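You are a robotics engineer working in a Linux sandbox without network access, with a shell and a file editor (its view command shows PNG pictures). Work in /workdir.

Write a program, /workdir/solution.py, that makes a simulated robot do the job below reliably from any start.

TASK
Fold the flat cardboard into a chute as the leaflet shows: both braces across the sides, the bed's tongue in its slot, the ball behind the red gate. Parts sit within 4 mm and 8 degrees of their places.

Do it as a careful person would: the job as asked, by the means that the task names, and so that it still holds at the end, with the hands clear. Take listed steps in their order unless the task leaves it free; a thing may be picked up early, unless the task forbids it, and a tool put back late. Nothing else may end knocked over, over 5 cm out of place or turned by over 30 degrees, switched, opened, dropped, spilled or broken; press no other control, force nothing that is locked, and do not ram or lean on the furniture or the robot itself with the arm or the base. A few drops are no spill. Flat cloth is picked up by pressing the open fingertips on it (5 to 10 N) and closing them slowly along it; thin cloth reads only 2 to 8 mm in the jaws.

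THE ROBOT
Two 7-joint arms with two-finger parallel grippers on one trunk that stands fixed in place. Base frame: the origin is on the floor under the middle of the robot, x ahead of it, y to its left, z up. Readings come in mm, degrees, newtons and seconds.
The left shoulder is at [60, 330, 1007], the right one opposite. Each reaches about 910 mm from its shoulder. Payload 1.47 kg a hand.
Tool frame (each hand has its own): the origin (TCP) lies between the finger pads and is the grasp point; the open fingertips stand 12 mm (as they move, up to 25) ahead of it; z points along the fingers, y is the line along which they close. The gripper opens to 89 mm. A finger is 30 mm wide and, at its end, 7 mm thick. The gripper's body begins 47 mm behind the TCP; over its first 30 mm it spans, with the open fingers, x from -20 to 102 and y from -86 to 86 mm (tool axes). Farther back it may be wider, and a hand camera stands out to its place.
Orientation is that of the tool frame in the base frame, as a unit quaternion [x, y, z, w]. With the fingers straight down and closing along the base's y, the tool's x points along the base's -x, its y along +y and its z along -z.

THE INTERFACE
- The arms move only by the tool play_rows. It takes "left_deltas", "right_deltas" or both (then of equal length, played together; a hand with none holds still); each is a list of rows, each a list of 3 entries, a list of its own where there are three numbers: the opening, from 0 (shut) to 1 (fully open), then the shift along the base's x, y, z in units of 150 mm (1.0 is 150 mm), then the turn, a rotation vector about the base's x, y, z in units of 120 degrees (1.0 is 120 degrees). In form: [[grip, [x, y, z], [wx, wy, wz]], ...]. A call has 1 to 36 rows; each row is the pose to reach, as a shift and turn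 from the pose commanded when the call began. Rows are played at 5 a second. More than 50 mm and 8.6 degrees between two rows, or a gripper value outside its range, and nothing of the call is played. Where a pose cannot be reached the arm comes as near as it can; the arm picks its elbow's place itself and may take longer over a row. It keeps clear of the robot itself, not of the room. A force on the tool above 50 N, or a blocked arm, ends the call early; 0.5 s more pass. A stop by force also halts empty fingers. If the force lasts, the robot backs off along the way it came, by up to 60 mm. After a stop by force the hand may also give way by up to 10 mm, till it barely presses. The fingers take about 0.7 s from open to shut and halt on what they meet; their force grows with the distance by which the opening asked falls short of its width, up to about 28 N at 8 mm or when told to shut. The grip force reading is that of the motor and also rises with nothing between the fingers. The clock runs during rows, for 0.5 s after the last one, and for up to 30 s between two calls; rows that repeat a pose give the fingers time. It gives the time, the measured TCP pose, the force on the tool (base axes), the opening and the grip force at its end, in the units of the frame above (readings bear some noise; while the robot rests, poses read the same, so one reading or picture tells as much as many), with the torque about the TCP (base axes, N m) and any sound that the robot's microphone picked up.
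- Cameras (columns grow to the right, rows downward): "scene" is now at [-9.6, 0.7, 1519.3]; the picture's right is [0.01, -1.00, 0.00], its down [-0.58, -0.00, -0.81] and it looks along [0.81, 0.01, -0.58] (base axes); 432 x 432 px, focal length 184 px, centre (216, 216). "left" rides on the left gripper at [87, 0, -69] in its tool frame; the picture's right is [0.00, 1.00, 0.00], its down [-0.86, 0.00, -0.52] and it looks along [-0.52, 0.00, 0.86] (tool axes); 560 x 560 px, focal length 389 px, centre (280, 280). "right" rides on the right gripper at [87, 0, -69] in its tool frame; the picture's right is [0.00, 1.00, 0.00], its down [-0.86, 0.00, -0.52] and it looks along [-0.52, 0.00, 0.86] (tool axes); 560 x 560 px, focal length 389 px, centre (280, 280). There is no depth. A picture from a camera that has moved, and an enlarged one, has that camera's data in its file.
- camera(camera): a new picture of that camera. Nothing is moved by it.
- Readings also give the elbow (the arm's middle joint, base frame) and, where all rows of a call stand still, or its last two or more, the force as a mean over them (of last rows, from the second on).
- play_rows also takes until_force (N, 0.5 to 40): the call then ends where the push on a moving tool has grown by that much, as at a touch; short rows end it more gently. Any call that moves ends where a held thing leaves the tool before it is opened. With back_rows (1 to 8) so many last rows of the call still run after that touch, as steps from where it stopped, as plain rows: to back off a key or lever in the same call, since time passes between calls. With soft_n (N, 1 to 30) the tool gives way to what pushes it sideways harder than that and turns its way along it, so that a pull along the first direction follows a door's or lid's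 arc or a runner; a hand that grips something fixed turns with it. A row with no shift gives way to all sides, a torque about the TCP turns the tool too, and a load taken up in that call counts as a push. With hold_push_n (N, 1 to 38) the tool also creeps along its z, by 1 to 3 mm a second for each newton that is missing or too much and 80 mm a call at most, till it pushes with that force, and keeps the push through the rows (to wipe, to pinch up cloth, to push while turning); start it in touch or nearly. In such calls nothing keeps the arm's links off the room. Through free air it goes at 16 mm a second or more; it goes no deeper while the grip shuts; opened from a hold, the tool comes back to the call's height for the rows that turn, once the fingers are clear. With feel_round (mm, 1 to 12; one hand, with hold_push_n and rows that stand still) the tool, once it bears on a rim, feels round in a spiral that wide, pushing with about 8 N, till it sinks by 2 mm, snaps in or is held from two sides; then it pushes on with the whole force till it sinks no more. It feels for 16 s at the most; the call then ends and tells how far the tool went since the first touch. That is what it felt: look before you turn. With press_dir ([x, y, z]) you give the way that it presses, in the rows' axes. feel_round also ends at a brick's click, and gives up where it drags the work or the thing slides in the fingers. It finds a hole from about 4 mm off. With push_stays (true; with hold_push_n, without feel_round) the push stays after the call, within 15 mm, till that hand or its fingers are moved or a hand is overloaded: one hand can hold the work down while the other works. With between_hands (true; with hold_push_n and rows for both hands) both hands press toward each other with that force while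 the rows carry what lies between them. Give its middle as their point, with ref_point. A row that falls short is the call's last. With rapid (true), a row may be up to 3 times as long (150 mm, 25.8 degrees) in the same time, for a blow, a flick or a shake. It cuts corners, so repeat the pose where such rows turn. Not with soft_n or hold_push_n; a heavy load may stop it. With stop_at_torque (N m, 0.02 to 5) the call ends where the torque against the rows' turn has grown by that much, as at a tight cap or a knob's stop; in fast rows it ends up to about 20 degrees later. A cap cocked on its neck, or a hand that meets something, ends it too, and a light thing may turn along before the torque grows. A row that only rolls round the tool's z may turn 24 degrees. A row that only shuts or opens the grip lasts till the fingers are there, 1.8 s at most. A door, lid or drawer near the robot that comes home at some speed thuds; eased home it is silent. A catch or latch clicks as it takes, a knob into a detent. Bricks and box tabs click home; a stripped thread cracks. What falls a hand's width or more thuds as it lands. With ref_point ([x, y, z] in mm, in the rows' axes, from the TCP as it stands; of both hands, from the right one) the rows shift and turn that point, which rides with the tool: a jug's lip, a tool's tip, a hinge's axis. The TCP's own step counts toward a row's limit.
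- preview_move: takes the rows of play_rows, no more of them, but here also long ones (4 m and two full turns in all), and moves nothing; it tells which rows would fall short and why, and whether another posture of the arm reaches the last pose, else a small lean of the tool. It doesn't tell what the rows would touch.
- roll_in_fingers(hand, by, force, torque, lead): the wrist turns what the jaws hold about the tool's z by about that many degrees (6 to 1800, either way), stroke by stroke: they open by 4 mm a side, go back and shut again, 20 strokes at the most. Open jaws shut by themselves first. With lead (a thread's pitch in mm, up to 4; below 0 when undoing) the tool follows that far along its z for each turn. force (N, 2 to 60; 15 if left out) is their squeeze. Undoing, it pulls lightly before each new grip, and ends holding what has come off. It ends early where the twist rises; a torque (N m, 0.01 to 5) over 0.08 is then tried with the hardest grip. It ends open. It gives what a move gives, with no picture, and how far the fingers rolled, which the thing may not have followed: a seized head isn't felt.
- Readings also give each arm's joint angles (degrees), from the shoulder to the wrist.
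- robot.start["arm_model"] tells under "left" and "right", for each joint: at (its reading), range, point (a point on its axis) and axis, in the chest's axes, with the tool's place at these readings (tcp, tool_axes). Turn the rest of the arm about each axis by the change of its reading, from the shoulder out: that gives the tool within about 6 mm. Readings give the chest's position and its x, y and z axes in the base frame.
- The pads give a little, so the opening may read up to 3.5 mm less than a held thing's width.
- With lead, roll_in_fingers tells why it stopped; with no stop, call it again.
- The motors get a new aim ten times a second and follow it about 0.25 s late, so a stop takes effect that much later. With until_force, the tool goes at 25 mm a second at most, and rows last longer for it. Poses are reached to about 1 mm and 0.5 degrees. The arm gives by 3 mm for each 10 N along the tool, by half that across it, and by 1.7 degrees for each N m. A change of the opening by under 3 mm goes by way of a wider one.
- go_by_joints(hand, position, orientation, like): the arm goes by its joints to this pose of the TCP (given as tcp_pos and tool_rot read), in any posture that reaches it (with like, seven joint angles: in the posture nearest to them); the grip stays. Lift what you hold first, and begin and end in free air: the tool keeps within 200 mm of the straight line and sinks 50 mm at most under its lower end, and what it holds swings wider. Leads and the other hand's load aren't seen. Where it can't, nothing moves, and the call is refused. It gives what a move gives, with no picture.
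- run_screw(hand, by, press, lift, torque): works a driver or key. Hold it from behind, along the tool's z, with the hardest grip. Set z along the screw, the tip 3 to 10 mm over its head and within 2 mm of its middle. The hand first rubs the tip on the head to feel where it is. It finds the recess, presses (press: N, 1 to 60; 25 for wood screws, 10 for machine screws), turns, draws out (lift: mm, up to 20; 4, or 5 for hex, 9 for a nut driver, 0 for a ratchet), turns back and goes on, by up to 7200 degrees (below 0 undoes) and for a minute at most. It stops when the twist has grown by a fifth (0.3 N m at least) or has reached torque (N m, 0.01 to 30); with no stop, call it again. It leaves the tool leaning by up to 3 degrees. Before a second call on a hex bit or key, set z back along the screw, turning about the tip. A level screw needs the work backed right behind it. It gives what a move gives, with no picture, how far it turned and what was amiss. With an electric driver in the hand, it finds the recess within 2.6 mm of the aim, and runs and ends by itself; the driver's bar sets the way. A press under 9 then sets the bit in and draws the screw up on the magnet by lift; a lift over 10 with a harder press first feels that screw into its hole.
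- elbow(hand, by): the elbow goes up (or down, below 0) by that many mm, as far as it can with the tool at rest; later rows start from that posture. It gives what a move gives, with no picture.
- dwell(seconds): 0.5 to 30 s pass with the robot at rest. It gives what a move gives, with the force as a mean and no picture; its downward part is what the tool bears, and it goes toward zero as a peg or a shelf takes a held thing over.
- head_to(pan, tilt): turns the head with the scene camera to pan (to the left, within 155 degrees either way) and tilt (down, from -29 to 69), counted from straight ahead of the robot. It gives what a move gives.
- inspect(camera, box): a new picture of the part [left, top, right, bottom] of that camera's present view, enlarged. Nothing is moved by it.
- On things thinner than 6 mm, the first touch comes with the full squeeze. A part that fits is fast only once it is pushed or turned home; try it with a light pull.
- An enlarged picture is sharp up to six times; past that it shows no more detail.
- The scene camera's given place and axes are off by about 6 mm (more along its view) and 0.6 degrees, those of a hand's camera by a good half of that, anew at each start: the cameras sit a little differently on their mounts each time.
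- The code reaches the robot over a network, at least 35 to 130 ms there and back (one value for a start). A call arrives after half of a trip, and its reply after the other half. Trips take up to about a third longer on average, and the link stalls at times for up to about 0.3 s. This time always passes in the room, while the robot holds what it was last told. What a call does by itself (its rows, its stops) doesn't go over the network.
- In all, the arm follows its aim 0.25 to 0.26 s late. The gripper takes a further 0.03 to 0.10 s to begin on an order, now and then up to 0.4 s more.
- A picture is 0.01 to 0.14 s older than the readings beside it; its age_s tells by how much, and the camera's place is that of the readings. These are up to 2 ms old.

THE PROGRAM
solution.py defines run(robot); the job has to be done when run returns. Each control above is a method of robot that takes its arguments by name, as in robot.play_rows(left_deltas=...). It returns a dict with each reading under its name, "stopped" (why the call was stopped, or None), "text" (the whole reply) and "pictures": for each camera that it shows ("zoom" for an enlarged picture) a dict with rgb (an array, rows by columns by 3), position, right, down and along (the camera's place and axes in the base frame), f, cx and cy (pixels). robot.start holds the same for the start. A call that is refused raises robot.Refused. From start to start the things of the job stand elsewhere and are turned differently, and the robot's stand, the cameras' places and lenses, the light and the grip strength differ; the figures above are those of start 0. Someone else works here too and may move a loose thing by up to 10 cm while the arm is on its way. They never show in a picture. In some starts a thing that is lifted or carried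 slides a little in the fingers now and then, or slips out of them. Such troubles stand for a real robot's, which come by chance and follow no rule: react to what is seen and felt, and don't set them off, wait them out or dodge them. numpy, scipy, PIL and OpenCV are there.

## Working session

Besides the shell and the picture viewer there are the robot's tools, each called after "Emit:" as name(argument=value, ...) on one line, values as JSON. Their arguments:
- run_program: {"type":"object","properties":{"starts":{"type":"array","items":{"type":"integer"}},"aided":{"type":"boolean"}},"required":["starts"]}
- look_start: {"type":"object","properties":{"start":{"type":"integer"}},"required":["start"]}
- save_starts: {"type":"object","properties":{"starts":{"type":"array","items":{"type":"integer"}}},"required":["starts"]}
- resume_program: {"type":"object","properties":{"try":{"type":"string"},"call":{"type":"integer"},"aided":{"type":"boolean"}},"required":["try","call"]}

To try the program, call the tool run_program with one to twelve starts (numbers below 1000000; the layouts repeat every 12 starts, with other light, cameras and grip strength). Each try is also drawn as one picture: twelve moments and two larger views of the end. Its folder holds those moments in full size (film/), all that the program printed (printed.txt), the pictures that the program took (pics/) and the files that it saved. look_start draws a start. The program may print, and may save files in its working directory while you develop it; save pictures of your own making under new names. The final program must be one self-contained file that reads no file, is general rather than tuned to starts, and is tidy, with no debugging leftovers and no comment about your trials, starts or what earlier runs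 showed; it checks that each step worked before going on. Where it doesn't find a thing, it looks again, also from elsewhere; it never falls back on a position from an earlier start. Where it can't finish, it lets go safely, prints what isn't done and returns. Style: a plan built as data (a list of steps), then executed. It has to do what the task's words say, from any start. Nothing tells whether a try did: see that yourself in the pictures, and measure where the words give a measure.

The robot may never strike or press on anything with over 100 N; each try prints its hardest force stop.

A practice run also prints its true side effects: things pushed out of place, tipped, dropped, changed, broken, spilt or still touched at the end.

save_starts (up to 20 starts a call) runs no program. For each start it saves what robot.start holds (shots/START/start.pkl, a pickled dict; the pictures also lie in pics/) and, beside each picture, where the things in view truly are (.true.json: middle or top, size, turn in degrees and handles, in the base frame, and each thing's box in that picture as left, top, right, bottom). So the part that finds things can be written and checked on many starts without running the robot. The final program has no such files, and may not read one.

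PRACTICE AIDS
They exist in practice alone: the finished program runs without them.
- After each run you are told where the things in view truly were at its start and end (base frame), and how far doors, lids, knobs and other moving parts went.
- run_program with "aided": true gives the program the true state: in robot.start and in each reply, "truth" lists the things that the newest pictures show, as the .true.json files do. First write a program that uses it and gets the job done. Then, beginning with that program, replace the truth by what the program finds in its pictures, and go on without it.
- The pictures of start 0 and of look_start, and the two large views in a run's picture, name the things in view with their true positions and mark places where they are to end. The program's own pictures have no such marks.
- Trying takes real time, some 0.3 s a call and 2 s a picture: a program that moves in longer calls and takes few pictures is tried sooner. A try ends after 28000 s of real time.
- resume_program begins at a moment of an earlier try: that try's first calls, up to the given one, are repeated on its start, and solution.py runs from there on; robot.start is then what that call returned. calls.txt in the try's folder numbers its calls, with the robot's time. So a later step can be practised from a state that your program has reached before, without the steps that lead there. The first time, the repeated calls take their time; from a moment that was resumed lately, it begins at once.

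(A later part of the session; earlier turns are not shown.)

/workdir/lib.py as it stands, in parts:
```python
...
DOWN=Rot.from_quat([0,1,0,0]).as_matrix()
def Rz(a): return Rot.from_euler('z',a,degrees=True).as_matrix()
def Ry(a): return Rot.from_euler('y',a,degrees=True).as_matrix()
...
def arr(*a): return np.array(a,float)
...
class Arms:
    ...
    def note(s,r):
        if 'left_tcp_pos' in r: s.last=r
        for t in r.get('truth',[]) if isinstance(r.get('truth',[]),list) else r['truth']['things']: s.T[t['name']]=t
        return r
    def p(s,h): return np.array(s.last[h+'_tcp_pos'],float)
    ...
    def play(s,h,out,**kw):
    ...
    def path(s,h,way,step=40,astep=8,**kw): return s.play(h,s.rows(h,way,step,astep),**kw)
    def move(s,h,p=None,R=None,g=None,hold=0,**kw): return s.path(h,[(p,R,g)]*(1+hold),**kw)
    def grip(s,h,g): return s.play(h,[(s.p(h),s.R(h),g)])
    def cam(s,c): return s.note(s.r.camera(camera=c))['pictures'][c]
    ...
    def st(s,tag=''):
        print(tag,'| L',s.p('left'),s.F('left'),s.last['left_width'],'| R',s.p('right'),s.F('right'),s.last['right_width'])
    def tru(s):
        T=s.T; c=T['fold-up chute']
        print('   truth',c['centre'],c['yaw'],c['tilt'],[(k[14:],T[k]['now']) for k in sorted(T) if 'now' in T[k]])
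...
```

```bash
cd /workdir; cat > exp2.py <<'E'
from lib import *
def tiplen(w): return np.interp(w,[0,20,45,66,78,88.7],[24.4,24.8,23.0,19.8,16.8,12.5])
def rot(ax,a): return Rot.from_rotvec(np.array(ax,float)/np.linalg.norm(ax)*a,degrees=True).as_matrix()
def frame(A):
    T=A.T; c=T['fold-up chute']; o=np.array(c['centre'],float)
    d=o-T['fold-up chute back wall']['pivot']; y=np.degrees(np.arctan2(d[1],d[0]))
    y=np.clip(y,c['yaw']-.5,c['yaw']+.5); o[2]=740
    return o,Rz(y),y
def look(A,t,c='left'):
    A.cam(c); A.st(t); A.tru()
def roll_prefold(A,X=535,near=52,far=48):
    o,C,y=frame(A); W=lambda u,v,z:o+C@arr(u,v,z)
    R=C@DOWN; t=tiplen(66); u0=-165
    A.path('left',[(W(u0,0,250),R,66/88.7),(W(u0,0,t+8),R)])
    A.move('left',W(u0,0,t-6),until_force=3); A.st('table')
    A.move('left',A.p('left')+[0,0,tiplen(52)-t+0.3],g=50/88.7,hold=2); A.grip('left',0); A.st('pinch')
    C=Rz(-90); R=C@DOWN; p=A.p('left'); p1=arr(X,max(p[1],o[1]+165)+15,p[2])
    A.move('left',p1,R,step=12,astep=2); look(A,'dragged')
    for s,a in((-1,near),(1,far)):
        P=arr(p1[0]+s*28,p1[1],741.5); out=[]
        for k in np.linspace(0,a,int(a/4)+1)[1:]:
            Q=Ry(s*k); out.append((P+Q@(p1-P)+[0,0,5*min(1,k/30)],Q@R,0))
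        A.play('left',out); A.note(A.r.dwell(seconds=8)); look(A,'rolled'); A.cam('scene')
        A.play('left',out[::-1][1:]+[(p1+[0,0,1],R,0)]); look(A,'back')
    A.grip('left',66/88.7)
    A.move('left',A.p('left')+[0,0,150],g=1); look(A,'free'); A.cam('scene')
E
cat > solution.py <<'E'
import sys; sys.path.insert(0,'/workdir')
from exp2 import *
def run(robot):
    A=Arms(robot)
    roll_prefold(A)
E
```

```text
(no output)
```

Emit:
run_program(starts=[11], aided=true)

```text
start 11: the program crashed; ended at 0 s after 0 calls; force stops 0; side effects: none; picture: runs/020_start11/film.png
truly, at the start (base frame, mm): fold-up chute middle [716.0, 161.0, 741.0], turned -91.0 degrees; tall brace middle [726.0, -132.0, 785.0], turned -8.0 degrees; low brace middle [741.0, -63.0, 767.0], turned -8.0 degrees; red gate middle [613.0, -45.0, 784.0], turned -8.0 degrees; orange ball middle [608.0, -115.0, 771.0], turned -98.0 degrees; fold-up chute near side middle [647.0, 187.0, 741.0], turned to 0.0 degrees (shut 90.0, open 0.0)
truly, at the end (base frame, mm): fold-up chute middle [716.0, 161.0, 741.0], turned -91.0 degrees; tall brace middle [726.0, -132.0, 785.0], turned -8.0 degrees; low brace middle [741.0, -63.0, 767.0], turned -8.0 degrees; red gate middle [613.0, -45.0, 784.0], turned -8.0 degrees; orange ball middle [608.0, -115.0, 771.0], turned -98.0 degrees; fold-up chute near side middle [647.0, 187.0, 741.0], turned to 0.0 degrees (shut 90.0, open 0.0)
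truly, parts that move: fold-up chute near side turns from 90 (shut) to 0 (open) degrees: 0 at the start, 0 to 0 on the way, 0 at the end
Traceback (most recent call last):
  File "solution.py", line 5, in run
    roll_prefold(A)
    ~~~~~~~~~~~~^^^
  File "/workdir/exp2.py", line 12, in roll_prefold
    o,C,y=frame(A); W=lambda u,v,z:o+C@arr(u,v,z)
          ~~~~~^^^
  File "/workdir/exp2.py", line 6, in frame
    d=o-T['fold-up chute back wall']['pivot']; y=np.degrees(np.arctan2(d[1],d[0]))
        ~^^^^^^^^^^^^^^^^^^^^^^^^^^^
KeyError: 'fold-up chute back wall'
```

```bash
cd /workdir; cat >> exp2.py <<'E'
def survey(A):
    c=A.T['fold-up chute']['centre']
    A.move('left',arr(c[0]-60,c[1]+200,1020),Rz(-90)@DOWN); A.cam('left'); A.cam('scene')
E
cat > solution.py <<'E'
import sys; sys.path.insert(0,'/workdir')
from exp2 import *
def run(robot):
    A=Arms(robot)
    survey(A)
    roll_prefold(A)
E
```

```text
(no output)
```

Emit:
run_program(starts=[11], aided=true)

```text
start 11: the program crashed; ended at 35 s after 17 calls; force stops 0; side effects: none; picture: runs/021_start11/film.png
truly, at the start (base frame, mm): fold-up chute middle [716.0, 161.0, 741.0], turned -91.0 degrees; tall brace middle [726.0, -132.0, 785.0], turned -8.0 degrees; low brace middle [741.0, -63.0, 767.0], turned -8.0 degrees; red gate middle [613.0, -45.0, 784.0], turned -8.0 degrees; orange ball middle [608.0, -115.0, 771.0], turned -98.0 degrees; fold-up chute near side middle [647.0, 187.0, 741.0], turned to 0.0 degrees (shut 90.0, open 0.0)
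truly, at the end (base frame, mm): fold-up chute middle [549.0, 174.0, 741.0], turned -95.0 degrees; tall brace middle [726.0, -132.0, 785.0], turned -8.0 degrees; low brace middle [741.0, -63.0, 767.0], turned -8.0 degrees; red gate middle [613.0, -45.0, 784.0], turned -8.0 degrees; orange ball middle [608.0, -115.0, 771.0], turned -98.0 degrees; fold-up chute back wall middle [563.0, 346.0, 741.0], turned to -0.0 degrees (shut 90.0, open 0.0); fold-up chute near side middle [484.0, 204.0, 757.0], turned to 21.2 degrees (shut 90.0, open 0.0); fold-up chute far side middle [621.0, 193.0, 742.0], turned to 0.0 degrees (shut 90.0, open 0.0); fold-up chute long bed middle [576.0, 516.0, 741.0], turned to 0.0 degrees (shut 109.0, open 0.0)
truly, parts that move: fold-up chute near side turns from 90 (shut) to 0 (open) degrees: 0 at the start, 0 to 45.1 on the way, 21.2 at the end; fold-up chute back wall turns from 90 (shut) to 0 (open) degrees: -0 at the start, -0.4 to 0.1 on the way, -0 at the end; fold-up chute far side turns from 90 (shut) to 0 (open) degrees: 0 at the start, 0 to 0.1 on the way, 0 at the end; fold-up chute long bed turns from 109 (shut) to 0 (open) degrees: 0 at the start, -0.6 to 0 on the way, 0 at the end
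  STOP stopped in row 1 (left hand): the force on the tool changed by as much as was asked; the commanded pose now lies on the row's line, as far along as the tool got
table | L [719.2 324.5 759.7] [0.  0.1 1.1] 66.6 | R [ 369.7 -128.9 1080.5] [-0.2 -0.5 -0.9] 88.9
pinch | L [719.3 325.9 763.1] [-0.9 -1.   1.7] 50.4 | R [ 369.6 -128.9 1080.5] [ 0.1  0.5 -0.5] 88.9
dragged | L [534.  339.5 763.1] [ 4.  -0.1  5.9] 50.4 | R [ 369.7 -128.9 1080.5] [-0.3  0.3 -0.2] 88.9
   truth [534.0, 175.0, 742.0] -90.0 0 [('back wall', 0.0), ('far side', 0.1), ('long bed', -0.0), ('near side', 0.1)]
rolled | L [507.6 342.8 780.4] [-0.8 -0.2  2.6] 50.4 | R [ 369.7 -128.9 1080.5] [-0.6  0.4 -0.6] 88.9
   truth [525.0, 178.0, 767.0] -90.0 52 [('back wall', -0.4), ('far side', 0.0), ('long bed', -0.6), ('near side', 44.8)]
  STOP stopped in row 13 (left hand): the held thing left the tool; the commanded pose is now the measured one
back | L [532.9 338.7 768.4] [ 0.2  0.  -0.4] 0.0 | R [ 369.9 -129.3 1080.4] [-0.3  0.4  0.1] 88.9
   truth [549.0, 174.0, 741.0] -95.0 0 [('back wall', -0.0), ('far side', 0.0), ('long bed', 0.0), ('near side', 21.2)]
Traceback (most recent call last):
  File "solution.py", line 6, in run
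    roll_prefold(A)
    ~~~~~~~~~~~~^^^
  File "/workdir/exp2.py", line 23, in roll_prefold
    A.play('left',out); A.note(A.r.dwell(seconds=8)); look(A,'rolled'); A.cam('scene')
    ~~~~~~^^^^^^^^^^^^
  File "/workdir/lib.py", line 46, in play
    r=s.note(s.r.play_rows(**{h+'_deltas':rows},**kw))
             ~~~~~~~~~~~~~^^^^^^^^^^^^^^^^^^^^^^^^^^^
Refused: row 1 steps farther than a row can; nothing moved
```

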